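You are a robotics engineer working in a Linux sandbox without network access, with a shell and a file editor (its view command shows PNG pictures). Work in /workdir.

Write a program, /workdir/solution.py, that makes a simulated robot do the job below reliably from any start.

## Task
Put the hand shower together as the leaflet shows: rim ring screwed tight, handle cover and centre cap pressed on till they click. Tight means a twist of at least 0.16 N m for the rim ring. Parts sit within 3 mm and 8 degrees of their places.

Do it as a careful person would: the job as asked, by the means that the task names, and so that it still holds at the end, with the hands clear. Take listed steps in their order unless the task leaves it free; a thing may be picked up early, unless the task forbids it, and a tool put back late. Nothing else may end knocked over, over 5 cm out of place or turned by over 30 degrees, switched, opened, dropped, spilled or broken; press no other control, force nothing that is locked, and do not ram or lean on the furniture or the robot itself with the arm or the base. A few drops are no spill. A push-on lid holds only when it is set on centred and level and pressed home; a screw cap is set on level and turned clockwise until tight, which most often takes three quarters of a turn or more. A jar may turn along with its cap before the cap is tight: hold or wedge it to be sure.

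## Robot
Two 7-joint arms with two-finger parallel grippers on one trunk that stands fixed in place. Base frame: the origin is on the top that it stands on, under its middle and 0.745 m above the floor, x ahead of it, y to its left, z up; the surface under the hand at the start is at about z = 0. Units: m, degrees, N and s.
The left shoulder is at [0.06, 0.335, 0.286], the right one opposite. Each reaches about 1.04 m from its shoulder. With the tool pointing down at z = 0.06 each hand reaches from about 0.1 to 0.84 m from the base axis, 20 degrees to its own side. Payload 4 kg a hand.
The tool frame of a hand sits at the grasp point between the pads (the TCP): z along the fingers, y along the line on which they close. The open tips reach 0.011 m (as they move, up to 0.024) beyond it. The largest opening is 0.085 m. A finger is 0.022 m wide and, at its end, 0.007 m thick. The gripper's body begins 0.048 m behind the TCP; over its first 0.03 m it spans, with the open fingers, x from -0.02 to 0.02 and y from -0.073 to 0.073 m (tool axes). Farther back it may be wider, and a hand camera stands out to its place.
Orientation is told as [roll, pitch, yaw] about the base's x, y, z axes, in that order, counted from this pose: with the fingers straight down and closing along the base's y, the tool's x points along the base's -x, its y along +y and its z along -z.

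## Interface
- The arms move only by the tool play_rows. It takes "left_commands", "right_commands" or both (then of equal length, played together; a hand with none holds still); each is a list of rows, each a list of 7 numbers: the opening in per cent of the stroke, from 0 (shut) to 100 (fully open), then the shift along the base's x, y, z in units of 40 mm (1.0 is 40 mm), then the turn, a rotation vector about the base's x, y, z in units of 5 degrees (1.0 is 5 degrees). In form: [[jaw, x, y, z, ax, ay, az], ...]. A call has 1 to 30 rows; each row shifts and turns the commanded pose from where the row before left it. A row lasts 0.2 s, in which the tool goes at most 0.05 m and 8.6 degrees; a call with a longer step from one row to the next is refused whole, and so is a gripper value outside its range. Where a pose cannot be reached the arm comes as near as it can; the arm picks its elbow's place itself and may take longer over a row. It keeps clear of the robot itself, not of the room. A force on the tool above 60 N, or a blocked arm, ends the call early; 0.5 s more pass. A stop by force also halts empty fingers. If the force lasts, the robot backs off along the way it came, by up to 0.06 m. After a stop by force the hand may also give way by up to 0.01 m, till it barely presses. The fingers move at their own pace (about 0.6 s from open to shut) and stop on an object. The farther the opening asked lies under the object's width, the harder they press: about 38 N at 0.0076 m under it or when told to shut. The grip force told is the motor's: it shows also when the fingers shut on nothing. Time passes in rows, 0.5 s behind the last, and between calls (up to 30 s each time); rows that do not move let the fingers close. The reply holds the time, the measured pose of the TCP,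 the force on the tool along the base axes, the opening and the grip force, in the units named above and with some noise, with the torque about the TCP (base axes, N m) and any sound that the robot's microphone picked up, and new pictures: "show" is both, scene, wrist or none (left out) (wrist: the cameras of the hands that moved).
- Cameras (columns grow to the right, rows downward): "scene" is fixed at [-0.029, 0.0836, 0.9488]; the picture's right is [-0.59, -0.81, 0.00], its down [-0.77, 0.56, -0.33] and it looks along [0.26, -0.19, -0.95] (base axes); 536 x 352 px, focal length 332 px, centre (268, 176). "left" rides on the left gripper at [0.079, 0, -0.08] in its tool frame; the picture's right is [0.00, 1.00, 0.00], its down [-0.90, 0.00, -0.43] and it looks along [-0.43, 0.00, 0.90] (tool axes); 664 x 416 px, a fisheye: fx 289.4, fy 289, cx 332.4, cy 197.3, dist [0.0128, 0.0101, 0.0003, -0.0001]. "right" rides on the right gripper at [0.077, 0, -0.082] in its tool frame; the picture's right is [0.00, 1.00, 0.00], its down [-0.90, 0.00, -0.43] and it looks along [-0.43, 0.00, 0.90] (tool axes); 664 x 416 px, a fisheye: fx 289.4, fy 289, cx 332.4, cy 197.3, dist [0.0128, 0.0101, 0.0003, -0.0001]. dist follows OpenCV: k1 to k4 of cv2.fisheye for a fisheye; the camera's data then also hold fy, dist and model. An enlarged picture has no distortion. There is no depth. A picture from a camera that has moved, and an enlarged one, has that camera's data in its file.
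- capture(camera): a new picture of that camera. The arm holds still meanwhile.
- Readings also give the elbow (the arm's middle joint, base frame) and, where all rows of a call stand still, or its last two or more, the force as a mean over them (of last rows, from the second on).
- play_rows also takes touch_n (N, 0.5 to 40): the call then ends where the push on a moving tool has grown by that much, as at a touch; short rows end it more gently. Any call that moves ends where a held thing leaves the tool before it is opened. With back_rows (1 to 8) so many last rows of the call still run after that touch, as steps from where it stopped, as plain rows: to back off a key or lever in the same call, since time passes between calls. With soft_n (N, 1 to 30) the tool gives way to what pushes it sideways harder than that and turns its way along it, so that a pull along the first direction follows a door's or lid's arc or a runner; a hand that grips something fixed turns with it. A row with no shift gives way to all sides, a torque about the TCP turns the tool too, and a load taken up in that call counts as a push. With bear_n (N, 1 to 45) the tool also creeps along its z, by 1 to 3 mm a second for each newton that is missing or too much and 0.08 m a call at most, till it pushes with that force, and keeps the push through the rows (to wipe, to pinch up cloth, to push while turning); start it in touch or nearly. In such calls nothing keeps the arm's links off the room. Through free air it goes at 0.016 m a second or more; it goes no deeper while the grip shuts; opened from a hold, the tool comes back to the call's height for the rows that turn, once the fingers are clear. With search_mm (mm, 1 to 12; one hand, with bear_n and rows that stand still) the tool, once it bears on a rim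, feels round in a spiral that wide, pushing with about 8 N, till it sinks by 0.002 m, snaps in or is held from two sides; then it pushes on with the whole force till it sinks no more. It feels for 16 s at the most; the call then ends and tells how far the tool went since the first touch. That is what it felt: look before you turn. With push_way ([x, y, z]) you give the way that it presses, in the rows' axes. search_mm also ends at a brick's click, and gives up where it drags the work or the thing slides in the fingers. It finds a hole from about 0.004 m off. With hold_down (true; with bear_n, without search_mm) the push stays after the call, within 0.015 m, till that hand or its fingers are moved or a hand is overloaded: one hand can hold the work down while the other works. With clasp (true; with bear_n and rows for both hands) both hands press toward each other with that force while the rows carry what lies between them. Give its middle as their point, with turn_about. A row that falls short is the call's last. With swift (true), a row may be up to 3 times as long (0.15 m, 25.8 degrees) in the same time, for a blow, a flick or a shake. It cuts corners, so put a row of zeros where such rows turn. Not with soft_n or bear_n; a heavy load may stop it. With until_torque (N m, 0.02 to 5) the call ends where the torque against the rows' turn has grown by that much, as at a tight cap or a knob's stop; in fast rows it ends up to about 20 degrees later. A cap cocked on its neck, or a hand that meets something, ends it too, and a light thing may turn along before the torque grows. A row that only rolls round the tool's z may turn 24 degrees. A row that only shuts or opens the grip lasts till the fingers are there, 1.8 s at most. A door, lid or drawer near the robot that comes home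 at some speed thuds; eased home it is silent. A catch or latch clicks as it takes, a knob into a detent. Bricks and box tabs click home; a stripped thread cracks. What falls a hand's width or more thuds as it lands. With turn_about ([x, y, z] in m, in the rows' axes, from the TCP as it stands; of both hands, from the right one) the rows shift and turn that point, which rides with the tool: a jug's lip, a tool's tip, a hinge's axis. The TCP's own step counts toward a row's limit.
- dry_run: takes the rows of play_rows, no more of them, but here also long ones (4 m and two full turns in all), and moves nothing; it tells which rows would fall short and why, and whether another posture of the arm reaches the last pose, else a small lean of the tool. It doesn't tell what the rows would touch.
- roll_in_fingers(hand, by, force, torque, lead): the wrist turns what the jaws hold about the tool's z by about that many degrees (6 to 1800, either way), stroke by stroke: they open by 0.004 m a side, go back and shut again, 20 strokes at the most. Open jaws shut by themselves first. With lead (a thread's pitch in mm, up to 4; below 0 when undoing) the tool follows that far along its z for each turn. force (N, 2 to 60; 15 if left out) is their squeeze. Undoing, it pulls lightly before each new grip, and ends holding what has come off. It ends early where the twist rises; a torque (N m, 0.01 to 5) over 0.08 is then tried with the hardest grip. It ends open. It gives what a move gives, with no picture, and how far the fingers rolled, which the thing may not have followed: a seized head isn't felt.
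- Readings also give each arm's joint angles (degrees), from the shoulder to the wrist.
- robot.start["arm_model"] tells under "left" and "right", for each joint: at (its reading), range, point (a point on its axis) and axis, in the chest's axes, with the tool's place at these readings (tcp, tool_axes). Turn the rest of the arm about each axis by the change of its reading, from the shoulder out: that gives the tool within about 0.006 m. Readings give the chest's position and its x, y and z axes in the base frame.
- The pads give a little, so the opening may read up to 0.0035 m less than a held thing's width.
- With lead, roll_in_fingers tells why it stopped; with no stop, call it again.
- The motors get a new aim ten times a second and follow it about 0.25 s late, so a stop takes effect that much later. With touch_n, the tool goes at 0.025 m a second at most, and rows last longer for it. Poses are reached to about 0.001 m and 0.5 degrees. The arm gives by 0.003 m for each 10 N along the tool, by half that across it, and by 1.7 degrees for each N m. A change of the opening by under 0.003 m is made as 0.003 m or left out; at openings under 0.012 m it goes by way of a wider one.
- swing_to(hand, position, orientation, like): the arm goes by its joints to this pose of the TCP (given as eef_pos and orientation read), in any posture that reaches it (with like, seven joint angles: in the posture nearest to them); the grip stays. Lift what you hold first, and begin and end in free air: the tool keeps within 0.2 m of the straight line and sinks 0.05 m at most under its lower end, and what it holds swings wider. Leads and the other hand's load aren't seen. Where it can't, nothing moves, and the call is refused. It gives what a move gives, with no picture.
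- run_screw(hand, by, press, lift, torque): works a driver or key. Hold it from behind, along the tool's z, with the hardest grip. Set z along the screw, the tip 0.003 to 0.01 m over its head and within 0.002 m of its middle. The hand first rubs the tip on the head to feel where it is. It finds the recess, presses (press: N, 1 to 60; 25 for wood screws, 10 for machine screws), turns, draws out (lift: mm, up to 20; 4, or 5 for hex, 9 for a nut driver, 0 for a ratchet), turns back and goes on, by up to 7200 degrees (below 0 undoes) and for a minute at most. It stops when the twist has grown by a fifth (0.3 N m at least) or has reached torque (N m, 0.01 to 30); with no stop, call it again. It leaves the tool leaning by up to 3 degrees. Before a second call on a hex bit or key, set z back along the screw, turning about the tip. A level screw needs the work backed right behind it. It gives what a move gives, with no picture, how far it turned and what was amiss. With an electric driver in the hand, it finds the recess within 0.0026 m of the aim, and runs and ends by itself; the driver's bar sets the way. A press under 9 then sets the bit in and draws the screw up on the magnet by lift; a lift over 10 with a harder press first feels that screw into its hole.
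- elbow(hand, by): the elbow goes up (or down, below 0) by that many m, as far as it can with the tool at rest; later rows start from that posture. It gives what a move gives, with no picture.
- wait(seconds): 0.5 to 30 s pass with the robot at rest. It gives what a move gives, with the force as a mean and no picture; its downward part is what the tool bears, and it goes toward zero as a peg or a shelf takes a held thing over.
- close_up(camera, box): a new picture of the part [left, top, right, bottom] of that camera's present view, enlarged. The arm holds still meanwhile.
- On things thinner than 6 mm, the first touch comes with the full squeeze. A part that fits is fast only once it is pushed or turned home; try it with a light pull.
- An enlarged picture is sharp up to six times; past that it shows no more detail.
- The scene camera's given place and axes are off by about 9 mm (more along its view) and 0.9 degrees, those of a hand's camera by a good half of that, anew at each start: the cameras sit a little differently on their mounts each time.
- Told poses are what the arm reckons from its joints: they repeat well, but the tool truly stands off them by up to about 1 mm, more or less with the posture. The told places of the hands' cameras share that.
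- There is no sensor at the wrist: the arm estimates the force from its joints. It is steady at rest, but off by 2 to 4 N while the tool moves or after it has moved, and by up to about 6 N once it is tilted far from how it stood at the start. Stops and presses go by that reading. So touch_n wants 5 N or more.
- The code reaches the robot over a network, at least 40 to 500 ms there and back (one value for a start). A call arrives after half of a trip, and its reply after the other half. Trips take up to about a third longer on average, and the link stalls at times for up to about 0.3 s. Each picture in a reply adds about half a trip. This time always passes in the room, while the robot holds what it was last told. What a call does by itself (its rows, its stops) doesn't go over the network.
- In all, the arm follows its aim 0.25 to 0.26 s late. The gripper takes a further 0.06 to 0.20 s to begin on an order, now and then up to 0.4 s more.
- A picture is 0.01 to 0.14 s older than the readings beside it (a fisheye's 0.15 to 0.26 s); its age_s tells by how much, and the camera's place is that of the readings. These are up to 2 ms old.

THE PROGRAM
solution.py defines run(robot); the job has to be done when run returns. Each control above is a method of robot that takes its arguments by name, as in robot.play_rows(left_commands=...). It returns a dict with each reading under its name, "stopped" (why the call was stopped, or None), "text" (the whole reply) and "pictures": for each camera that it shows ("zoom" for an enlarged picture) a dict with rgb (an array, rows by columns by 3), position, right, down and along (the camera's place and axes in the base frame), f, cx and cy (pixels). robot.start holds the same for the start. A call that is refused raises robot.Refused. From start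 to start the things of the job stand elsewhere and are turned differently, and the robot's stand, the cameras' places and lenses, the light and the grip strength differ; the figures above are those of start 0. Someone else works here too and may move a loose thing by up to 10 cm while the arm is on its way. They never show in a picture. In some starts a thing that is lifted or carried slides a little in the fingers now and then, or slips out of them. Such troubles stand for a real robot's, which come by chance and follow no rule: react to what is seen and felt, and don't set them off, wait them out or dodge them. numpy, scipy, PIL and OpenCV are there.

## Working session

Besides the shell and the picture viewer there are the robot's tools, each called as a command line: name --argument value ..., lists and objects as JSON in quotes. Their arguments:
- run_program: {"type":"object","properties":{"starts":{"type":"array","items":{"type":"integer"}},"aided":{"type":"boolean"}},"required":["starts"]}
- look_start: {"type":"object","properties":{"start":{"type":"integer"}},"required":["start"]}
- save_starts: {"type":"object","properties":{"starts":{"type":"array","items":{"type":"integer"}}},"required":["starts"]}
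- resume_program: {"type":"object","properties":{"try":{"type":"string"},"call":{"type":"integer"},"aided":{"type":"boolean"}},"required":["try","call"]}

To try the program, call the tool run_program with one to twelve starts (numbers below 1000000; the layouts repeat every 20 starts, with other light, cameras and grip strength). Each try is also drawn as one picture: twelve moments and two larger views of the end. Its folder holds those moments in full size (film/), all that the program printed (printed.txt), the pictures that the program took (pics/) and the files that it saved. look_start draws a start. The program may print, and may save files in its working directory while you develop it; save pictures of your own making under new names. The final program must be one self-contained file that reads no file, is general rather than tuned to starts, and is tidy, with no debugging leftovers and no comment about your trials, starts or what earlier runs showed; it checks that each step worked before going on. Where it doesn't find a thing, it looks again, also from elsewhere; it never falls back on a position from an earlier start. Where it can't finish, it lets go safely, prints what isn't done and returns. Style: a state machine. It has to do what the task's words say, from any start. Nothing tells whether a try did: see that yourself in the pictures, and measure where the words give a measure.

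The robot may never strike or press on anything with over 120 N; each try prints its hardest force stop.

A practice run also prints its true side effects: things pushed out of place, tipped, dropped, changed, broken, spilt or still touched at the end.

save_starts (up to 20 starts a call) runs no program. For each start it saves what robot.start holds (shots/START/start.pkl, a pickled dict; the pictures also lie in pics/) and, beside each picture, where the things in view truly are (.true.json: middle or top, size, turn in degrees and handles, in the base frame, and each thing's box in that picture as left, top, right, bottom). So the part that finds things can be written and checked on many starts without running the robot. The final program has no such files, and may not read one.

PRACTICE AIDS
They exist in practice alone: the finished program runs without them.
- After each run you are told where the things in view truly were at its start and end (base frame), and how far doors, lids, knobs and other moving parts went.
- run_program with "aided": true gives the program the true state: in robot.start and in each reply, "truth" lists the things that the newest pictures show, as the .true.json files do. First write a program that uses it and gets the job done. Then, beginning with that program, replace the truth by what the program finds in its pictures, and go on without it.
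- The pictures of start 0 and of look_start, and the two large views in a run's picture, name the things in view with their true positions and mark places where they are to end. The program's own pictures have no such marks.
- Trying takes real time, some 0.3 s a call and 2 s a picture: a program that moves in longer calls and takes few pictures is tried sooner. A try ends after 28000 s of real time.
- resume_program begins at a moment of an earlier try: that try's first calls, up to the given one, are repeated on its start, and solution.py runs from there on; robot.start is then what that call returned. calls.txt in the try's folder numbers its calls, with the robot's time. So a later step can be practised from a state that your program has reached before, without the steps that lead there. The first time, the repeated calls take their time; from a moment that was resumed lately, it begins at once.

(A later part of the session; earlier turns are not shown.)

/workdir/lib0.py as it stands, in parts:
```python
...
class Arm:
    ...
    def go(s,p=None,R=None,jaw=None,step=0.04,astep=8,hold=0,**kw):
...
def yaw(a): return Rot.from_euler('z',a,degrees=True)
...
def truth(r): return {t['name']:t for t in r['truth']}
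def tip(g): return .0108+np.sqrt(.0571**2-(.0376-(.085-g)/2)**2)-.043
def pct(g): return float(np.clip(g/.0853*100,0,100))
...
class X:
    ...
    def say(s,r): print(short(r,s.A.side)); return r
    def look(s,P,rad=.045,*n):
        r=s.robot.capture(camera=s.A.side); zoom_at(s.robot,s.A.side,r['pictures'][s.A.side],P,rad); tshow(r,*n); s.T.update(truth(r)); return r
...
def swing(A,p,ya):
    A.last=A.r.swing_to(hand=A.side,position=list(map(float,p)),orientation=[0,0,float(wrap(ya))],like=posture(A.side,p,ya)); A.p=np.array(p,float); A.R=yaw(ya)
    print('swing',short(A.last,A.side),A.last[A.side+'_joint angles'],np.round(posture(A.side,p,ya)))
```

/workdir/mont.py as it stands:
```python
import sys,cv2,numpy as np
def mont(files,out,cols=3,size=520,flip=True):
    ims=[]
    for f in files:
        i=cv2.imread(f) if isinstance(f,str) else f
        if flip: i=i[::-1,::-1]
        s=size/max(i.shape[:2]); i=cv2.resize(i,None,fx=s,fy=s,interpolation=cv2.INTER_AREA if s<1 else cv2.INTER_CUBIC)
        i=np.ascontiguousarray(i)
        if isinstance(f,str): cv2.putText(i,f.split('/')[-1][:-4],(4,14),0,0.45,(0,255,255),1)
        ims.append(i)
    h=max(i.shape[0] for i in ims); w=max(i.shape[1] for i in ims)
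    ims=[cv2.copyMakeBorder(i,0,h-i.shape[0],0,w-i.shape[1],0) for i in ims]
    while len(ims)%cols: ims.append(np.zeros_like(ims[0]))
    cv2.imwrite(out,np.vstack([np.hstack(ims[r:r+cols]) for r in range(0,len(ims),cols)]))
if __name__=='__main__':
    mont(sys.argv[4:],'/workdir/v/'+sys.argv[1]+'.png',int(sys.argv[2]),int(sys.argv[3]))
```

```bash
cd /workdir; D=$(ls -d runs/* | tail -1); echo $D; head -7 $D/printed.txt | cut -c1-260;  F=($D/pics/*zoom.png); python3 mont.py a 4 400 ${F[@]: -10}; tail -1 $D/calls.txt
```

```text
runs/010_start1
t=132.0 p=[0.1774, -0.0144, 0.038] o=[0.1, -0.2, 135.3] F=[0.7, 0.7, 0.9] T=[-0.09, 0.2, -0.03] gap=0.0587 ff=6.7 []
    rim seal [0.176, -0.014, 0.022] [0.059, 0.059, 0.004] -45.0 0 [0.02, 0.024]
t=133.5 p=[0.177, -0.0149, 0.0472] o=[0.1, -0.1, 135.3] F=[1.3, 0.5, -1.4] T=[0.08, 0.32, -0.04] gap=0.0573 ff=0.1 ['stopped in row 3 (left hand): the held thing left the tool; the commanded pose is now the measured one']
    rim seal [0.177, -0.014, 0.022] [0.059, 0.059, 0.004] -45.0 0 [0.02, 0.024]
t=140.1 p=[0.1773, -0.0141, 0.0383] o=[0.0, -0.2, 134.9] F=[0.6, 0.4, 0.2] T=[0.03, 0.1, -0.12] gap=0.0587 ff=10.2 []
    rim seal [0.176, -0.014, 0.022] [0.059, 0.059, 0.004] -45.0 0 [0.02, 0.024]
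t=141.5 p=[0.1773, -0.0144, 0.0479] o=[0.1, -0.1, 134.8] F=[1.3, -0.3, -0.2] T=[0.19, 0.11, -0.17] gap=0.056 ff=0.1 ['stopped in row 3 (left hand): the held thing left the tool; the commanded pose is now the measured one']
146 169.6 s play_rows
```

View /workdir/v/a.png

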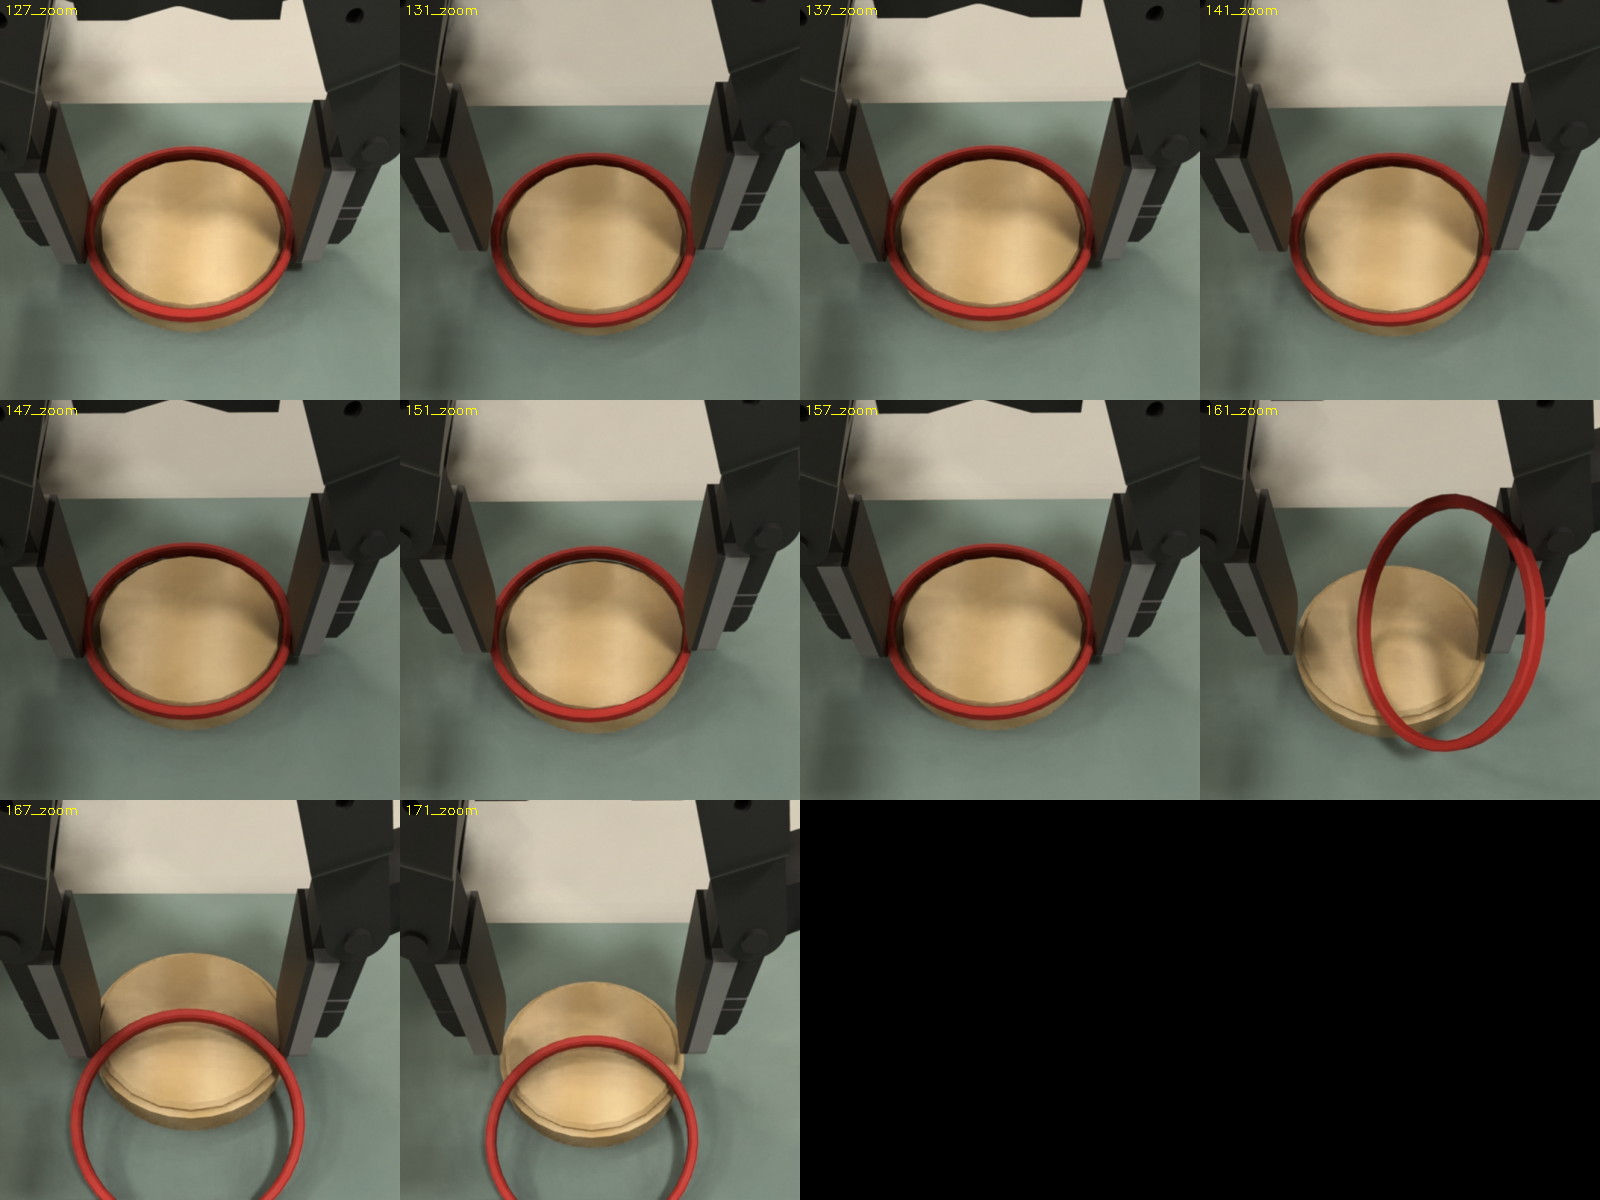

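```bash
cd /workdir; cat lib0.py > solution.py; cat >> solution.py <<'E'
def run(robot):
    x=X(robot); x.T.update(truth(robot.capture(camera='scene'))); x.A=A=x.L
    n='rim seal'; P=x.T[n]['centre']
    A.go([P[0],P[1],.06],yaw(135),jaw=pct(.03),step=.01,hold=2)
    x.say(A.go([P[0],P[1],.04],step=.002,touch_n=6)); print('stand top',A.p[2]-tip(.03))
    A.go([P[0],P[1],.06],jaw=pct(.03)); 
    for zt,g in ((.0205,.056),(.0205,.05),(.0215,.055),(.0205,0)):
        A.go(jaw=pct(.066),hold=3)
        A.go([P[0],P[1],zt+tip(.058)],yaw(135),step=.01,hold=1)
        x.say(A.go(jaw=pct(g),hold=3)); 
        x.say(A.go([P[0],P[1],.055],step=.004)); x.look(A.p-[0,0,.02],.045,n)
        A.go([P[0],P[1],zt+tip(.058)],step=.004,hold=1)
E
```

```text
(no output)
```

resume_program --try "009_start1" --call 100 --aided true

```text
start 1: the program ran to its end; ended at 163 s after 32 calls; force stops 0; side effects: shower board is still touched; shower seal is still touched; picture: runs/011_start1/film.png
truly, at the start (base frame, m): bead cartridge middle [0.524, -0.223, 0.02], turned -129.0 degrees; swirl wheel middle [0.21, 0.067, 0.016], turned 165.0 degrees; spreader plate middle [0.289, -0.238, 0.016], turned 139.0 degrees; nozzle plate middle [0.323, 0.013, 0.018], turned -60.0 degrees; rim seal middle [0.177, -0.014, 0.022], turned -45.0 degrees; handle cover middle [0.552, -0.299, 0.019], turned -141.0 degrees; rim ring middle [0.374, -0.303, 0.019], turned 79.0 degrees; centre cap middle [0.491, -0.166, 0.018], turned 2.0 degrees; hand shower leaflet middle [0.53, 0.044, 0.133], turned -47.0 degrees; shower body middle [0.376, -0.178, 0.033], turned -45.0 degrees; hand shower board middle [0.368, -0.142, 0.015], turned -45.0 degrees
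truly, at the end (base frame, m): nozzle plate middle [0.329, -0.131, 0.04], turned -61.0 degrees; rim seal middle [0.158, -0.034, 0.024], turned -59.0 degrees; handle cover middle [0.396, -0.199, 0.03], turned 135.0 degrees; rim ring middle [0.374, -0.303, 0.019], turned 79.0 degrees; centre cap middle [0.491, -0.166, 0.018], turned 2.0 degrees; hand shower board middle [0.368, -0.142, 0.015], turned -45.0 degrees; shower body middle [0.376, -0.178, 0.033], turned -45.0 degrees; hand shower leaflet middle [0.53, 0.044, 0.133], turned -47.0 degrees
t=131.1 p=[0.1774, -0.0144, 0.046] o=[0.0, -0.2, 134.8] F=[0.2, 0.5, 1.5] T=[-0.12, 0.2, 0.01] gap=0.0295 ff=0.2 ['stopped in row 9 (left hand): the force on the tool changed by as much as was asked; the commanded pose now li']
stand top 0.022000355873012856
t=136.6 p=[0.1772, -0.0133, 0.0396] o=[0.1, -0.1, 135.4] F=[-0.7, 0.7, -0.2] T=[-0.01, -0.04, 0.11] gap=0.0587 ff=12.0 []
t=137.7 p=[0.1768, -0.0139, 0.0488] o=[0.1, -0.1, 135.4] F=[0.7, 1.3, -1.7] T=[-0.04, 0.09, -0.12] gap=0.0555 ff=0.0 ['stopped in row 3 (left hand): the held thing left the tool; the commanded pose is now the measured one']
    rim seal [0.177, -0.014, 0.022] [0.059, 0.059, 0.004] -45.0 0 [0.02, 0.024]
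t=144.2 p=[0.1774, -0.0142, 0.0397] o=[-0.1, -0.1, 134.9] F=[1.3, -0.1, 0.7] T=[-0.06, 0.21, 0.04] gap=0.0587 ff=35.6 []
t=145.3 p=[0.1772, -0.0141, 0.048] o=[-0.1, 0.0, 134.9] F=[0.7, 0.0, 0.2] T=[0.08, 0.19, 0.03] gap=0.05 ff=0.2 ['stopped in row 3 (left hand): the held thing left the tool; the commanded pose is now the measured one']
    rim seal [0.172, -0.014, 0.022] [0.059, 0.059, 0.004] -44.0 10 [0.013, 0.032]
t=151.7 p=[0.1772, -0.0142, 0.0412] o=[-0.1, 0.2, 135.0] F=[1.1, 0.3, 0.2] T=[0.09, 0.1, -0.05] gap=0.0548 ff=0.0 []
t=153.1 p=[0.1769, -0.0139, 0.0547] o=[0.0, 0.3, 135.0] F=[0.7, 1.0, -0.6] T=[-0.09, 0.15, -0.31] gap=0.0548 ff=0.1 []
    rim seal [0.175, -0.019, 0.021] [0.059, 0.059, 0.004] -56.0 14 [0.009, 0.033]
t=159.5 p=[0.1782, -0.0156, 0.0465] o=[0.0, 0.1, 134.9] F=[1.4, 2.2, 13.7] T=[0.02, 0.2, -0.06] gap=0.0045 ff=40.2 []
t=160.9 p=[0.1767, -0.0141, 0.0543] o=[0.1, 0.0, 135.0] F=[0.3, -0.3, -0.8] T=[-0.07, 0.18, 0.01] gap=0.0045 ff=40.2 []
    rim seal [0.157, -0.035, 0.032] [0.059, 0.059, 0.004] -59.0 6 [0.026, 0.038]
```

```bash
cd /workdir; D=$(ls -d runs/* | tail -1); echo $D; head -4 $D/printed.txt | cut -c1-260;  F=($D/pics/*zoom.png); python3 mont.py a 4 400 ${F[@]: -4}; tail -1 $D/calls.txt
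```

```text
runs/011_start1
t=131.1 p=[0.1774, -0.0144, 0.046] o=[0.0, -0.2, 134.8] F=[0.2, 0.5, 1.5] T=[-0.12, 0.2, 0.01] gap=0.0295 ff=0.2 ['stopped in row 9 (left hand): the force on the tool changed by as much as was asked; the commanded pose now li']
stand top 0.022000355873012856
t=136.6 p=[0.1772, -0.0133, 0.0396] o=[0.1, -0.1, 135.4] F=[-0.7, 0.7, -0.2] T=[-0.01, -0.04, 0.11] gap=0.0587 ff=12.0 []
t=137.7 p=[0.1768, -0.0139, 0.0488] o=[0.1, -0.1, 135.4] F=[0.7, 1.3, -1.7] T=[-0.04, 0.09, -0.12] gap=0.0555 ff=0.0 ['stopped in row 3 (left hand): the held thing left the tool; the commanded pose is now the measured one']
132 162.9 s play_rows
```

View /workdir/v/a.png

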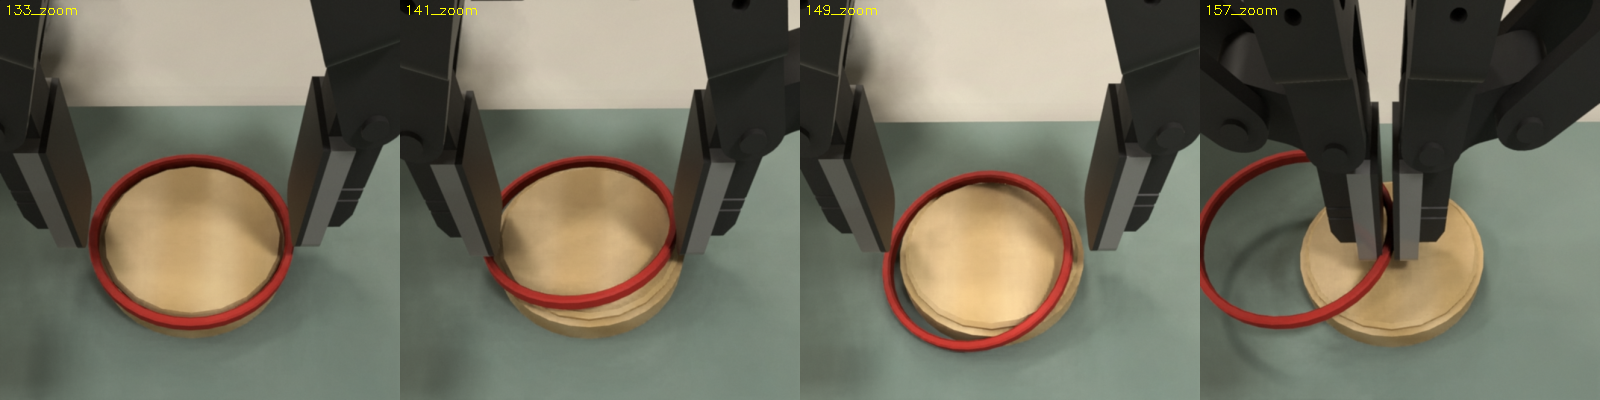

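```bash
cd /workdir; cat lib0.py > solution.py; cat >> solution.py <<'E'
def run(robot):
    x=X(robot); x.T.update(truth(robot.capture(camera='scene'))); x.A=A=x.L
    n='rim seal'; P=x.T[n]['centre']
    for zt,g in ((.014,.055),(.018,.055)):
        A.go(jaw=pct(.066),hold=3)
        A.go([P[0],P[1],zt+tip(.058)],yaw(135),step=.01,hold=1)
        x.say(A.go(jaw=pct(g),hold=3)); 
        for k in range(7):
            r=A.go(A.p+[0,0,.0015],hold=1); print(r['left_eef_pos'][2],r['left_contact_force'],r['left_finger_gap'],r['left_finger_force'],r['stopped'])
            if k in(1,3,6): x.look(A.p-[0,0,.015],.04,n)
        A.go([P[0],P[1],zt+tip(.058)],step=.002,hold=1)
E
```

```text
(no output)
```

resume_program --try "009_start1" --call 100 --aided true

```text
start 1: the program ran to its end; ended at 162 s after 35 calls; force stops 0; side effects: shower board is still touched; shower seal is still touched; picture: runs/012_start1/film.png
truly, at the start (base frame, m): bead cartridge middle [0.524, -0.223, 0.02], turned -129.0 degrees; swirl wheel middle [0.21, 0.067, 0.016], turned 165.0 degrees; spreader plate middle [0.289, -0.238, 0.016], turned 139.0 degrees; nozzle plate middle [0.323, 0.013, 0.018], turned -60.0 degrees; rim seal middle [0.177, -0.014, 0.022], turned -45.0 degrees; handle cover middle [0.552, -0.299, 0.019], turned -141.0 degrees; rim ring middle [0.374, -0.303, 0.019], turned 79.0 degrees; centre cap middle [0.491, -0.166, 0.018], turned 2.0 degrees; hand shower leaflet middle [0.53, 0.044, 0.133], turned -47.0 degrees; shower body middle [0.376, -0.178, 0.033], turned -45.0 degrees; hand shower board middle [0.368, -0.142, 0.015], turned -45.0 degrees
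truly, at the end (base frame, m): nozzle plate middle [0.328, -0.131, 0.04], turned -60.0 degrees; rim seal middle [0.148, -0.011, 0.043], turned -73.0 degrees; handle cover middle [0.396, -0.199, 0.03], turned 135.0 degrees; rim ring middle [0.374, -0.304, 0.019], turned 79.0 degrees; centre cap middle [0.491, -0.166, 0.018], turned 3.0 degrees; hand shower board middle [0.367, -0.142, 0.015], turned -45.0 degrees; shower body middle [0.376, -0.179, 0.033], turned -45.0 degrees; hand shower leaflet middle [0.53, 0.044, 0.133], turned -47.0 degrees
t=132.0 p=[0.1773, -0.0139, 0.0333] o=[0.1, -0.2, 135.3] F=[0.7, 0.7, 1.0] T=[-0.06, 0.19, -0.04] gap=0.0587 ff=16.9 []
0.0346 [2.9, 1.3, -0.9] 0.058 23.0 None
0.0359 [3.3, 3.0, 0.8] 0.0585 19.4 None
    rim seal [0.177, -0.014, 0.023] [0.059, 0.059, 0.004] -45.0 1 [0.02, 0.025]
0.0399 [1.3, 2.4, 0.6] 0.0553 1.1 stopped in row 2 (left hand): the held thing left the tool; the commanded pose is now the measured one
0.0413 [1.0, 0.5, -0.3] 0.0548 0.1 None
    rim seal [0.16, 0.003, 0.021] [0.059, 0.059, 0.004] -97.0 14 [0.009, 0.033]
0.0423 [1.4, -0.1, 0.1] 0.0548 0.0 None
0.0444 [1.7, 0.1, -0.7] 0.0548 0.1 None
0.0453 [1.2, 0.4, -0.8] 0.0548 0.1 None
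    rim seal [0.16, 0.003, 0.021] [0.059, 0.059, 0.004] -97.0 14 [0.009, 0.033]
t=150.9 p=[0.1772, -0.0142, 0.0368] o=[0.1, -0.2, 135.1] F=[1.2, 1.4, -0.4] T=[-0.26, 0.55, -0.19] gap=0.0573 ff=18.0 []
0.0368 [0.6, -0.2, -6.4] 0.0573 17.6 None
0.0372 [1.1, 0.5, -8.8] 0.0573 17.6 None
    rim seal [0.161, 0.003, 0.021] [0.059, 0.059, 0.004] -97.0 14 [0.009, 0.033]
0.0391 [0.3, 0.0, -8.3] 0.0573 18.5 None
0.0406 [0.6, 0.9, -9.4] 0.0573 17.5 None
    rim seal [0.161, 0.002, 0.025] [0.059, 0.059, 0.004] -96.0 13 [0.013, 0.036]
0.042 [1.0, 0.7, -8.6] 0.0573 17.9 None
0.0436 [1.1, 0.2, -8.5] 0.0573 17.4 None
0.0477 [0.7, 0.6, -0.5] 0.0527 0.1 stopped in row 2 (left hand): the held thing left the tool; the commanded pose is now the measured one
    rim seal [0.16, -0.001, 0.021] [0.059, 0.059, 0.004] -97.0 14 [0.009, 0.033]
```

```bash
cd /workdir; D=$(ls -d runs/* | tail -1); F=($D/pics/*zoom.png); python3 mont.py a 3 480 ${F[@]: -6}; tail -1 $D/calls.txt
```

```text
135 161.6 s play_rows
```

View /workdir/v/a.png

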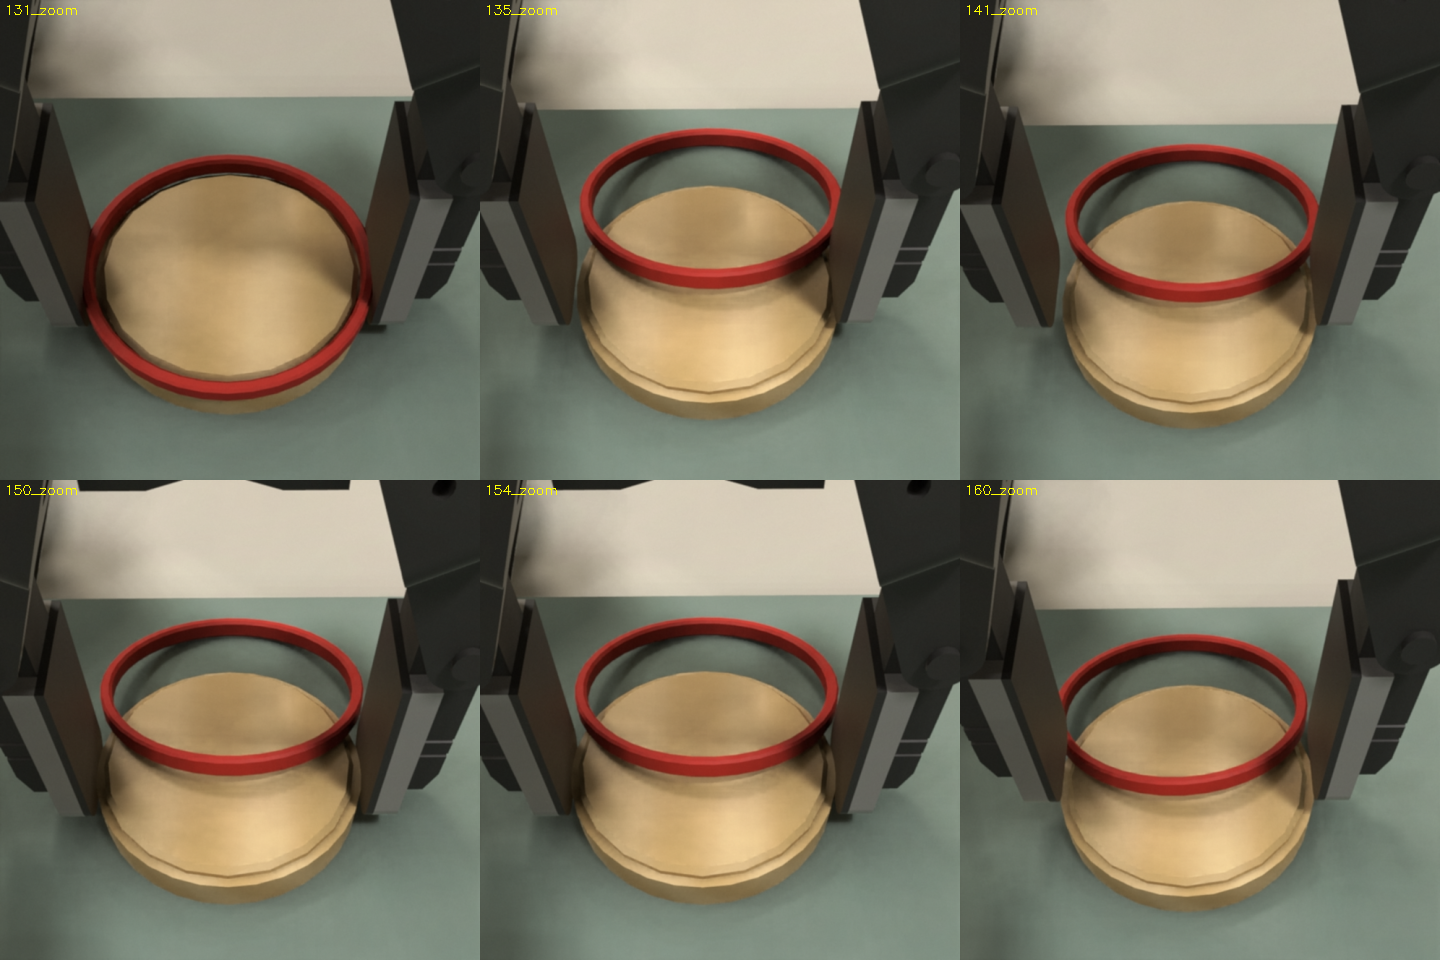

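```bash
cd /workdir
cat lib0.py > solution.py; cat >> solution.py <<'E'
def run(robot):
    x=X(robot); x.A=A=x.L
    key={326:(.016,.0575,135),456:(.016,0,135),433:(.017,.055,45),494:(.019,.0565,100)}[int(round(x.T['bead cartridge']['centre'][0]*1000))]
    zt,g,ya=key; print(key)
    x.L.go([.35,.05,.38]); swing(x.L,[.25,.0,.36],ya)
    n='rim seal'; P=x.T[n]['centre']
    for k in range(2):
        A.go([P[0],P[1],.07],jaw=pct(.068))
        A.go([P[0],P[1],zt+tip(.058)],step=.01,hold=1)
        x.say(A.go(jaw=pct(g),hold=3)); 
        for k in range(4):
            r=A.go(A.p+[0,0,.002],hold=1); print(r['left_eef_pos'][2],r['left_contact_force'],r['left_finger_gap'],r['left_finger_force'],r['stopped'])
        x.say(A.go([P[0],P[1],.08],step=.01)); x.look(A.p-[0,0,.015],.04,n)
        if x.T[n]['centre'][2]>.04 or abs(x.T[n]['centre'][0]-P[0])>.003: break
E
```

```text
(no output)
```

run_program --starts '[2,3,4,5]' --aided true

```text
start 2: the program ran to its end; ended at 40 s after 22 calls; force stops 0; side effects: none; picture: runs/013_start2/film.png
truly, at the start (base frame, m): bead cartridge middle [0.326, -0.339, 0.02], turned 37.0 degrees; swirl wheel middle [0.187, 0.099, 0.013], turned 145.0 degrees; spreader plate middle [0.163, -0.175, 0.016], turned 135.0 degrees; nozzle plate middle [0.251, -0.052, 0.018], turned 100.0 degrees; rim seal middle [0.141, -0.049, 0.022], turned -45.0 degrees; handle cover middle [0.426, -0.355, 0.019], turned 41.0 degrees; rim ring middle [0.344, -0.081, 0.019], turned 121.0 degrees; centre cap middle [0.476, -0.217, 0.018], turned 155.0 degrees; hand shower leaflet middle [0.522, -0.013, 0.133], turned -46.0 degrees; shower body middle [0.341, -0.214, 0.033], turned -45.0 degrees; hand shower board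 middle [0.332, -0.177, 0.015], turned -45.0 degrees
truly, at the end (base frame, m): bead cartridge middle [0.326, -0.339, 0.02], turned 37.0 degrees; swirl wheel middle [0.186, 0.099, 0.013], turned 144.0 degrees; spreader plate middle [0.163, -0.176, 0.016], turned 135.0 degrees; nozzle plate middle [0.251, -0.052, 0.018], turned 100.0 degrees; rim seal middle [0.141, -0.049, 0.022], turned -45.0 degrees; handle cover middle [0.426, -0.355, 0.019], turned 41.0 degrees; rim ring middle [0.344, -0.081, 0.019], turned 122.0 degrees; centre cap middle [0.476, -0.217, 0.018], turned 155.0 degrees; hand shower board middle [0.332, -0.177, 0.015], turned -45.0 degrees; shower body middle [0.341, -0.214, 0.033], turned -45.0 degrees; hand shower leaflet middle [0.522, -0.013, 0.133], turned -46.0 degrees
(0.016, 0.0575, 135)
swing t=10.5 p=[0.25, -0.0001, 0.36] o=[-0.2, 0.0, 134.8] F=[1.5, 1.9, -0.7] T=[-0.34, 0.05, 0.12] gap=0.0852 ff=0.1 [] [60.4, 9.4, 0.4, 86.3, 0.2, 84.4, -14.8] [ 60.  10.   0.  86.   0.  84. -15.]
t=17.2 p=[0.1411, -0.0485, 0.036] o=[-0.2, 0.0, 134.8] F=[0.9, 1.2, 0.3] T=[-0.21, -0.03, -0.13] gap=0.0588 ff=3.9 []
0.0378 [0.3, 1.0, -1.0] 0.0583 2.7 stopped in row 2 (left hand): the held thing left the tool; the commanded pose is now the measured one
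0.0398 [0.2, 0.9, -1.1] 0.0588 2.7 stopped in row 2 (left hand): the held thing left the tool; the commanded pose is now the measured one
0.0419 [0.5, 1.2, -1.2] 0.0571 0.0 stopped in row 2 (left hand): the held thing left the tool; the commanded pose is now the measured one
0.044 [0.1, 1.2, -1.1] 0.0571 0.1 None
t=24.6 p=[0.1409, -0.0495, 0.08] o=[-0.2, 0.0, 134.8] F=[-0.5, 1.5, -0.5] T=[-0.3, -0.2, -0.05] gap=0.0571 ff=0.0 []
    rim seal [0.143, -0.048, 0.022] [0.059, 0.059, 0.004] -45.0 4 [0.018, 0.027]
t=31.4 p=[0.1424, -0.0484, 0.036] o=[-0.4, -0.1, 134.9] F=[1.3, 2.1, 2.1] T=[-0.11, -0.18, -0.03] gap=0.06 ff=7.1 []
0.036 [1.0, 1.8, -0.7] 0.06 7.3 None
0.0362 [1.4, 1.3, -5.2] 0.06 7.6 None
0.0419 [0.2, 1.0, 0.0] 0.058 1.4 None
0.0438 [0.7, 1.1, -0.5] 0.0571 0.1 None
t=38.7 p=[0.1405, -0.0494, 0.0804] o=[-0.2, 0.0, 134.8] F=[0.2, 0.5, -0.4] T=[-0.16, -0.04, -0.09] gap=0.0571 ff=0.1 []
    rim seal [0.141, -0.049, 0.022] [0.059, 0.059, 0.004] -45.0 0 [0.02, 0.024]

start 3: the program ran to its end; ended at 26 s after 12 calls; force stops 0; side effects: shower seal is still touched; picture: runs/013_start3/film.png
truly, at the start (base frame, m): bead cartridge middle [0.456, -0.432, 0.021], turned 21.0 degrees; swirl wheel middle [0.237, 0.114, 0.011], turned -48.0 degrees; spreader plate middle [0.286, -0.03, 0.016], turned -96.0 degrees; nozzle plate middle [0.206, -0.214, 0.018], turned 78.0 degrees; rim seal middle [0.141, -0.049, 0.022], turned -45.0 degrees; handle cover middle [0.352, -0.117, 0.019], turned 103.0 degrees; rim ring middle [0.48, -0.23, 0.019], turned -66.0 degrees; centre cap middle [0.52, -0.286, 0.018], turned -15.0 degrees; hand shower leaflet middle [0.52, -0.006, 0.133], turned -46.0 degrees; shower body middle [0.341, -0.214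, 0.033], turned -45.0 degrees; hand shower board middle [0.332, -0.177, 0.015], turned -45.0 degrees; blue pyjama top middle [0.759, -0.315, 0.039], its own corners (two of the hem, then the upper outer ends) [[0.743, -0.503, 0.002], [0.946, -0.298, 0.002], [0.824, -0.281, 0.047], [0.723, -0.375, 0.047]], the middle of its top edge [0.831, -0.385, 0.047], 43% lying open; folded pyjama top middle [0.768, -0.324, 0.01], turned -46.0 degrees
truly, at the end (base frame, m): bead cartridge middle [0.455, -0.43, 0.02], turned 20.0 degrees; swirl wheel middle [0.238, 0.115, 0.011], turned -48.0 degrees; spreader plate middle [0.286, -0.029, 0.016], turned -96.0 degrees; nozzle plate middle [0.207, -0.213, 0.018], turned 78.0 degrees; rim seal middle [0.137, -0.044, 0.059], turned -23.0 degrees; handle cover middle [0.352, -0.117, 0.019], turned 103.0 degrees; rim ring middle [0.48, -0.23, 0.019], turned -66.0 degrees; centre cap middle [0.52, -0.286, 0.018], turned -15.0 degrees; hand shower board middle [0.332, -0.176, 0.015], turned -45.0 degrees; shower body middle [0.341, -0.213, 0.033], turned -45.0 degrees; hand shower leaflet middle [0.52, -0.006, 0.133], turned -46.0 degrees; blue pyjama top middle [0.759, -0.315, 0.039], its own corners (two of the hem, then the upper outer ends) [[0.743, -0.503, 0.002], [0.946, -0.298, 0.002], [0.824, -0.281, 0.047], [0.723, -0.375, 0.047]], the middle of its top edge [0.831, -0.385, 0.047], 43% lying open
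(0.016, 0, 135)
swing t=10.7 p=[0.2502, 0.0, 0.3597] o=[-0.2, -0.1, 134.9] F=[-1.2, -0.1, 0.3] T=[0.09, -0.08, 0.02] gap=0.0851 ff=0.2 [] [59.2, 9.5, -0.9, 86.3, 0.3, 84.4, -15.0] [ 60.  10.   0.  86.   0.  84. -15.]
t=17.1 p=[0.1409, -0.0488, 0.0361] o=[0.2, 0.0, 134.9] F=[-0.2, -2.6, 0.4] T=[0.12, 0.0, 0.24] gap=0.0589 ff=36.9 []
0.0368 [-2.8, -1.8, -1.8] 0.0573 36.9 None
0.0431 [1.7, 1.0, 8.1] 0.0488 6.3 None
0.0462 [1.0, -0.4, 5.5] 0.0272 34.8 None
0.0464 [0.8, -1.1, 2.0] 0.0272 34.6 None
t=25.1 p=[0.1408, -0.0493, 0.0808] o=[0.1, 0.2, 135.2] F=[0.6, 0.2, -1.3] T=[-0.12, 0.05, -0.14] gap=0.0272 ff=34.7 []
    rim seal [0.137, -0.044, 0.059] [0.059, 0.059, 0.004] -23.0 0 [0.057, 0.061]

start 4: the program ran to its end; ended at 18 s after 12 calls; force stops 0; side effects: none; picture: runs/013_start4/film.png
truly, at the start (base frame, m): bead cartridge middle [0.433, -0.344, 0.021], turned -52.0 degrees; swirl wheel middle [0.253, 0.153, 0.014], turned -97.0 degrees; spreader plate middle [0.27, -0.091, 0.016], turned 27.0 degrees; nozzle plate middle [0.299, 0.009, 0.018], turned -67.0 degrees; rim seal middle [0.177, -0.014, 0.022], turned -45.0 degrees; handle cover middle [0.57, -0.272, 0.019], turned 126.0 degrees; rim ring middle [0.33, -0.254, 0.019], turned 75.0 degrees; centre cap middle [0.395, -0.108, 0.018], turned 7.0 degrees; hand shower leaflet middle [0.55, 0.041, 0.133], turned -45.0 degrees; shower body middle [0.376, -0.178, 0.033], turned -45.0 degrees; hand shower board middle [0.368, -0.141, 0.015], turned -45.0 degrees
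truly, at the end (base frame, m): bead cartridge middle [0.432, -0.345, 0.021], turned -52.0 degrees; swirl wheel middle [0.252, 0.153, 0.014], turned -98.0 degrees; spreader plate middle [0.27, -0.09, 0.016], turned 27.0 degrees; nozzle plate middle [0.299, 0.009, 0.018], turned -67.0 degrees; rim seal middle [0.182, -0.019, 0.021], turned -45.0 degrees; handle cover middle [0.57, -0.272, 0.019], turned 126.0 degrees; rim ring middle [0.33, -0.254, 0.019], turned 75.0 degrees; centre cap middle [0.394, -0.107, 0.018], turned 7.0 degrees; hand shower board middle [0.368, -0.141, 0.015], turned -45.0 degrees; shower body middle [0.376, -0.178, 0.033], turned -45.0 degrees; hand shower leaflet middle [0.55, 0.041, 0.133], turned -45.0 degrees
(0.017, 0.055, 45)
swing t=5.8 p=[0.2503, -0.0005, 0.36] o=[0.0, 0.0, 44.8] F=[-0.3, -0.7, -0.9] T=[0.19, -0.02, 0.08] gap=0.0852 ff=0.1 [] [59.8, 9.4, -0.1, 86.3, 0.0, 84.3, 75.3] [60. 10.  0. 86.  0. 84. 75.]
t=11.6 p=[0.1768, -0.0145, 0.037] o=[0.1, 0.0, 44.8] F=[-0.7, -0.2, -1.9] T=[0.0, 0.05, 0.04] gap=0.0588 ff=13.0 []
0.039 [-0.3, -0.2, -1.4] 0.0576 7.8 stopped in row 2 (left hand): the held thing left the tool; the commanded pose is now the measured one
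0.0411 [-0.3, -0.5, -1.5] 0.0548 0.4 stopped in row 2 (left hand): the held thing left the tool; the commanded pose is now the measured one
0.0432 [0.0, -0.5, -1.6] 0.0544 0.3 None
0.0454 [0.5, -0.7, -1.3] 0.0544 0.2 None
t=17.6 p=[0.1771, -0.0144, 0.0802] o=[0.1, 0.0, 44.8] F=[-0.5, -0.4, -1.5] T=[0.04, 0.06, -0.14] gap=0.0544 ff=0.0 []
    rim seal [0.182, -0.019, 0.021] [0.059, 0.059, 0.004] -45.0 14 [0.012, 0.03]

start 5: the program ran to its end; ended at 21 s after 12 calls; force stops 0; side effects: none; picture: runs/013_start5/film.png
truly, at the start (base frame, m): bead cartridge middle [0.494, -0.391, 0.02], turned 137.0 degrees; swirl wheel middle [0.17, 0.074, 0.015], turned -132.0 degrees; spreader plate middle [0.244, -0.104, 0.016], turned 91.0 degrees; nozzle plate middle [0.363, -0.045, 0.018], turned -64.0 degrees; rim seal middle [0.177, -0.014, 0.022], turned -45.0 degrees; handle cover middle [0.528, -0.302, 0.019], turned -106.0 degrees; rim ring middle [0.385, -0.335, 0.019], turned 128.0 degrees; centre cap middle [0.503, -0.171, 0.018], turned -150.0 degrees; hand shower leaflet middle [0.53, 0.048, 0.133], turned -47.0 degrees; shower body middle [0.376, -0.178, 0.033], turned -45.0 degrees; hand shower board middle [0.368, -0.141, 0.015], turned -45.0 degrees
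truly, at the end (base frame, m): bead cartridge middle [0.494, -0.391, 0.02], turned 137.0 degrees; swirl wheel middle [0.169, 0.073, 0.015], turned -132.0 degrees; spreader plate middle [0.244, -0.104, 0.016], turned 91.0 degrees; nozzle plate middle [0.363, -0.045, 0.018], turned -64.0 degrees; rim seal middle [0.183, -0.014, 0.021], turned -49.0 degrees; handle cover middle [0.528, -0.302, 0.019], turned -106.0 degrees; rim ring middle [0.385, -0.335, 0.019], turned 128.0 degrees; centre cap middle [0.503, -0.17, 0.018], turned -150.0 degrees; hand shower board middle [0.367, -0.142, 0.015], turned -45.0 degrees; shower body middle [0.376, -0.179, 0.033], turned -45.0 degrees; hand shower leaflet middle [0.53, 0.048, 0.133], turned -47.0 degrees
(0.019, 0.0565, 100)
swing t=8.2 p=[0.2499, 0.0001, 0.3598] o=[0.0, 0.0, 100.0] F=[0.0, -0.5, 0.6] T=[0.18, -0.03, 0.34] gap=0.0851 ff=0.0 [] [60.6, 9.3, 0.9, 86.5, -0.1, 84.2, 20.3] [60. 10.  0. 86.  0. 84. 20.]
t=14.1 p=[0.1771, -0.014, 0.0385] o=[0.0, -0.1, 100.0] F=[1.4, -0.6, 2.2] T=[-0.04, 0.3, 0.22] gap=0.0601 ff=9.2 []
0.0405 [1.1, -0.4, 1.6] 0.0587 4.7 None
0.0426 [1.2, -0.5, 0.7] 0.0564 0.0 stopped in row 2 (left hand): the held thing left the tool; the commanded pose is now the measured one
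0.0445 [1.2, -0.6, 0.7] 0.0564 0.0 None
0.0466 [1.1, -0.3, 0.8] 0.0564 0.1 None
t=20.1 p=[0.1773, -0.0138, 0.0799] o=[0.0, 0.0, 100.0] F=[0.4, -0.6, 1.0] T=[0.02, 0.15, 0.1] gap=0.0564 ff=0.0 []
    rim seal [0.183, -0.014, 0.021] [0.059, 0.059, 0.004] -49.0 14 [0.009, 0.033]
```

```bash
cd /workdir; python3 mont.py a 3 500 runs/013_start[345]/pics/*zoom.png
```

```text
(no output)
```

View /workdir/v/a.png

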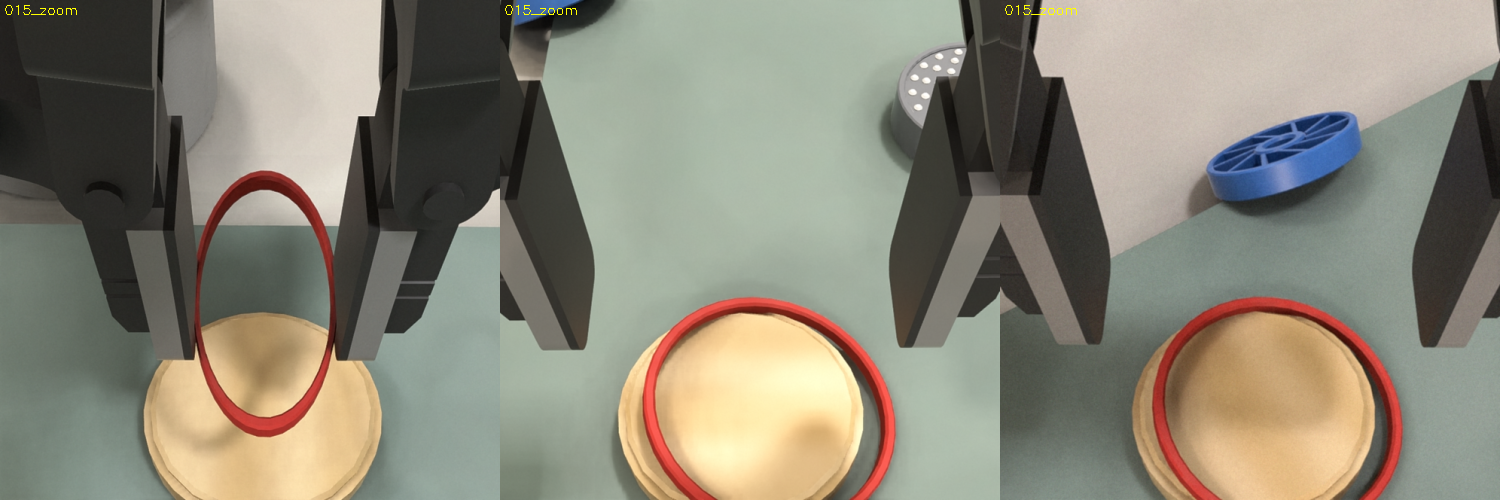

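```bash
cd /workdir
cat lib0.py > solution.py; cat >> solution.py <<'E'
def run(robot):
    x=X(robot); x.T.update(truth(robot.capture(camera='scene'))); x.A=A=x.L
    n='rim seal'; P=np.array(x.T[n]['centre']); ya=135
    ey=np.array([-np.sin(np.radians(ya)),np.cos(np.radians(ya))]); G=P[:2]+ey*.0271
    A.go([*G,.055],yaw(ya),jaw=pct(.016),step=.01,hold=3); x.look(P,.045,n)
    x.say(A.go([*G,.042],step=.001,touch_n=5)); print('stand top',A.p[2]-tip(.016))
    x.say(A.go(jaw=0,hold=4)); x.look(P,.045,n)
    x.say(A.go([*G,.06],step=.003)); x.look(P+[0,0,.015],.045,n)
    x.say(A.go([*G,.11],step=.01)); x.look(P+[0,0,.065],.045,n)
    C=x.cup+ey*.0271
    x.say(A.go([*C,.11],step=.02)); x.look([*x.cup,.07],.05,n)
    x.say(A.go([*C,.08],step=.01)); x.look([*x.cup,.05],.045,n)
    x.say(A.go([*C,.066],step=.001,touch_n=5)); print('tip',A.p[2]-tip(.0045)); x.look([*x.cup,.045],.045,n)
    x.say(A.go(jaw=pct(.014),hold=3)); x.look([*x.cup,.045],.045,n)
    x.say(A.go([*C,.11],step=.01)); x.look([*x.cup,.04],.045,n)
E
```

```text
(no output)
```

resume_program --try "009_start1" --call 100 --aided true

```text
start 1: the program ran to its end; ended at 151 s after 29 calls; force stops 0; side effects: none; picture: runs/014_start1/film.png
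truly, at the start (base frame, m): bead cartridge middle [0.524, -0.223, 0.02], turned -129.0 degrees; swirl wheel middle [0.21, 0.067, 0.016], turned 165.0 degrees; spreader plate middle [0.289, -0.238, 0.016], turned 139.0 degrees; nozzle plate middle [0.323, 0.013, 0.018], turned -60.0 degrees; rim seal middle [0.177, -0.014, 0.022], turned -45.0 degrees; handle cover middle [0.552, -0.299, 0.019], turned -141.0 degrees; rim ring middle [0.374, -0.303, 0.019], turned 79.0 degrees; centre cap middle [0.491, -0.166, 0.018], turned 2.0 degrees; hand shower leaflet middle [0.53, 0.044, 0.133], turned -47.0 degrees; shower body middle [0.376, -0.178, 0.033], turned -45.0 degrees; hand shower board middle [0.368, -0.142, 0.015], turned -45.0 degrees
truly, at the end (base frame, m): spreader plate middle [0.329, -0.131, 0.03], turned 134.0 degrees; nozzle plate middle [0.329, -0.13, 0.04], turned -60.0 degrees; rim seal middle [0.177, -0.015, 0.022], turned -47.0 degrees; handle cover middle [0.396, -0.199, 0.03], turned 135.0 degrees; rim ring middle [0.374, -0.303, 0.019], turned 79.0 degrees; centre cap middle [0.491, -0.166, 0.018], turned 2.0 degrees; shower body middle [0.376, -0.178, 0.033], turned -45.0 degrees; hand shower board middle [0.368, -0.141, 0.015], turned -45.0 degrees; hand shower leaflet middle [0.53, 0.044, 0.133], turned -47.0 degrees
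    rim seal [0.177, -0.014, 0.022] [0.059, 0.059, 0.004] -45.0 0 [0.02, 0.024]
t=132.3 p=[0.1577, -0.0333, 0.0467] o=[0.0, -0.3, 134.8] F=[-0.3, 0.6, -0.5] T=[-0.02, 0.05, 0.0] gap=0.016 ff=0.3 ['stopped in row 12 (left hand): the force on the tool changed by as much as was asked; the commanded pose now l']
stand top 0.021884212712617916
t=134.2 p=[0.1577, -0.034, 0.0476] o=[0.0, -0.2, 134.8] F=[0.4, 0.9, 2.5] T=[-0.05, 0.13, 0.05] gap=0.0 ff=33.7 []
    rim seal [0.177, -0.015, 0.022] [0.059, 0.059, 0.004] -47.0 0 [0.02, 0.024]
t=135.5 p=[0.1583, -0.0335, 0.053] o=[0.0, -0.3, 134.8] F=[1.3, 0.5, 0.2] T=[0.12, 0.25, -0.35] gap=0.0 ff=34.2 ['stopped in row 3 (left hand): the held thing left the tool; the commanded pose is now the measured one']
    rim seal [0.177, -0.015, 0.022] [0.059, 0.059, 0.004] -47.0 0 [0.02, 0.024]
t=137.8 p=[0.158, -0.0329, 0.1103] o=[0.0, -0.2, 134.9] F=[1.3, 1.3, -0.6] T=[-0.15, 0.12, -0.18] gap=0.0 ff=34.1 []
    rim seal [0.177, -0.015, 0.022] [0.059, 0.059, 0.004] -47.0 0 [0.02, 0.024]
t=140.8 p=[0.3106, -0.1501, 0.11] o=[0.0, -0.4, 134.9] F=[1.1, -0.2, -0.3] T=[-0.19, 0.26, -0.13] gap=0.0 ff=34.3 []
    rim seal [0.177, -0.015, 0.022] [0.059, 0.059, 0.004] -47.0 0 [0.02, 0.024]
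t=142.5 p=[0.3095, -0.1498, 0.0792] o=[0.0, -0.3, 134.8] F=[0.6, 0.8, -0.5] T=[-0.14, 0.11, 0.04] gap=0.0 ff=34.3 []
    rim seal [0.177, -0.015, 0.022] [0.059, 0.059, 0.004] -47.0 0 [0.02, 0.024]
t=146.3 p=[0.3095, -0.15, 0.0692] o=[0.0, -0.3, 134.8] F=[0.5, 1.0, 1.5] T=[-0.16, 0.09, -0.03] gap=0.0 ff=33.9 ['stopped in row 13 (left hand): the force on the tool changed by as much as was asked; the commanded pose now l']
tip 0.0443615261424361
    rim seal [0.177, -0.015, 0.022] [0.059, 0.059, 0.004] -47.0 0 [0.02, 0.024]
t=148.3 p=[0.3095, -0.1503, 0.0698] o=[0.0, -0.3, 134.8] F=[0.0, -0.8, 1.3] T=[-0.17, 0.12, -0.12] gap=0.014 ff=0.0 []
    rim seal [0.177, -0.015, 0.022] [0.059, 0.059, 0.004] -47.0 0 [0.02, 0.024]
t=150.4 p=[0.3098, -0.1495, 0.1108] o=[0.0, -0.3, 134.9] F=[1.0, 0.5, 0.2] T=[0.1, 0.12, -0.24] gap=0.014 ff=0.1 []
    rim seal [0.177, -0.015, 0.022] [0.059, 0.059, 0.004] -47.0 0 [0.02, 0.024]
```

```bash
cd /workdir; D=$(ls -d runs/* | tail -1); head -6 $D/printed.txt | cut -c1-200; F=($D/pics/*zoom.png); python3 mont.py a 3 450 ${F[@]: -9}; tail -1 $D/calls.txt
```

```text
    rim seal [0.177, -0.014, 0.022] [0.059, 0.059, 0.004] -45.0 0 [0.02, 0.024]
t=132.3 p=[0.1577, -0.0333, 0.0467] o=[0.0, -0.3, 134.8] F=[-0.3, 0.6, -0.5] T=[-0.02, 0.05, 0.0] gap=0.016 ff=0.3 ['stopped in row 12 (left hand): the force on the tool changed by as much as was aske
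stand top 0.021884212712617916
t=134.2 p=[0.1577, -0.034, 0.0476] o=[0.0, -0.2, 134.8] F=[0.4, 0.9, 2.5] T=[-0.05, 0.13, 0.05] gap=0.0 ff=33.7 []
    rim seal [0.177, -0.015, 0.022] [0.059, 0.059, 0.004] -47.0 0 [0.02, 0.024]
t=135.5 p=[0.1583, -0.0335, 0.053] o=[0.0, -0.3, 134.8] F=[1.3, 0.5, 0.2] T=[0.12, 0.25, -0.35] gap=0.0 ff=34.2 ['stopped in row 3 (left hand): the held thing left the tool; the commanded pose is now 
129 150.7 s close_up
```

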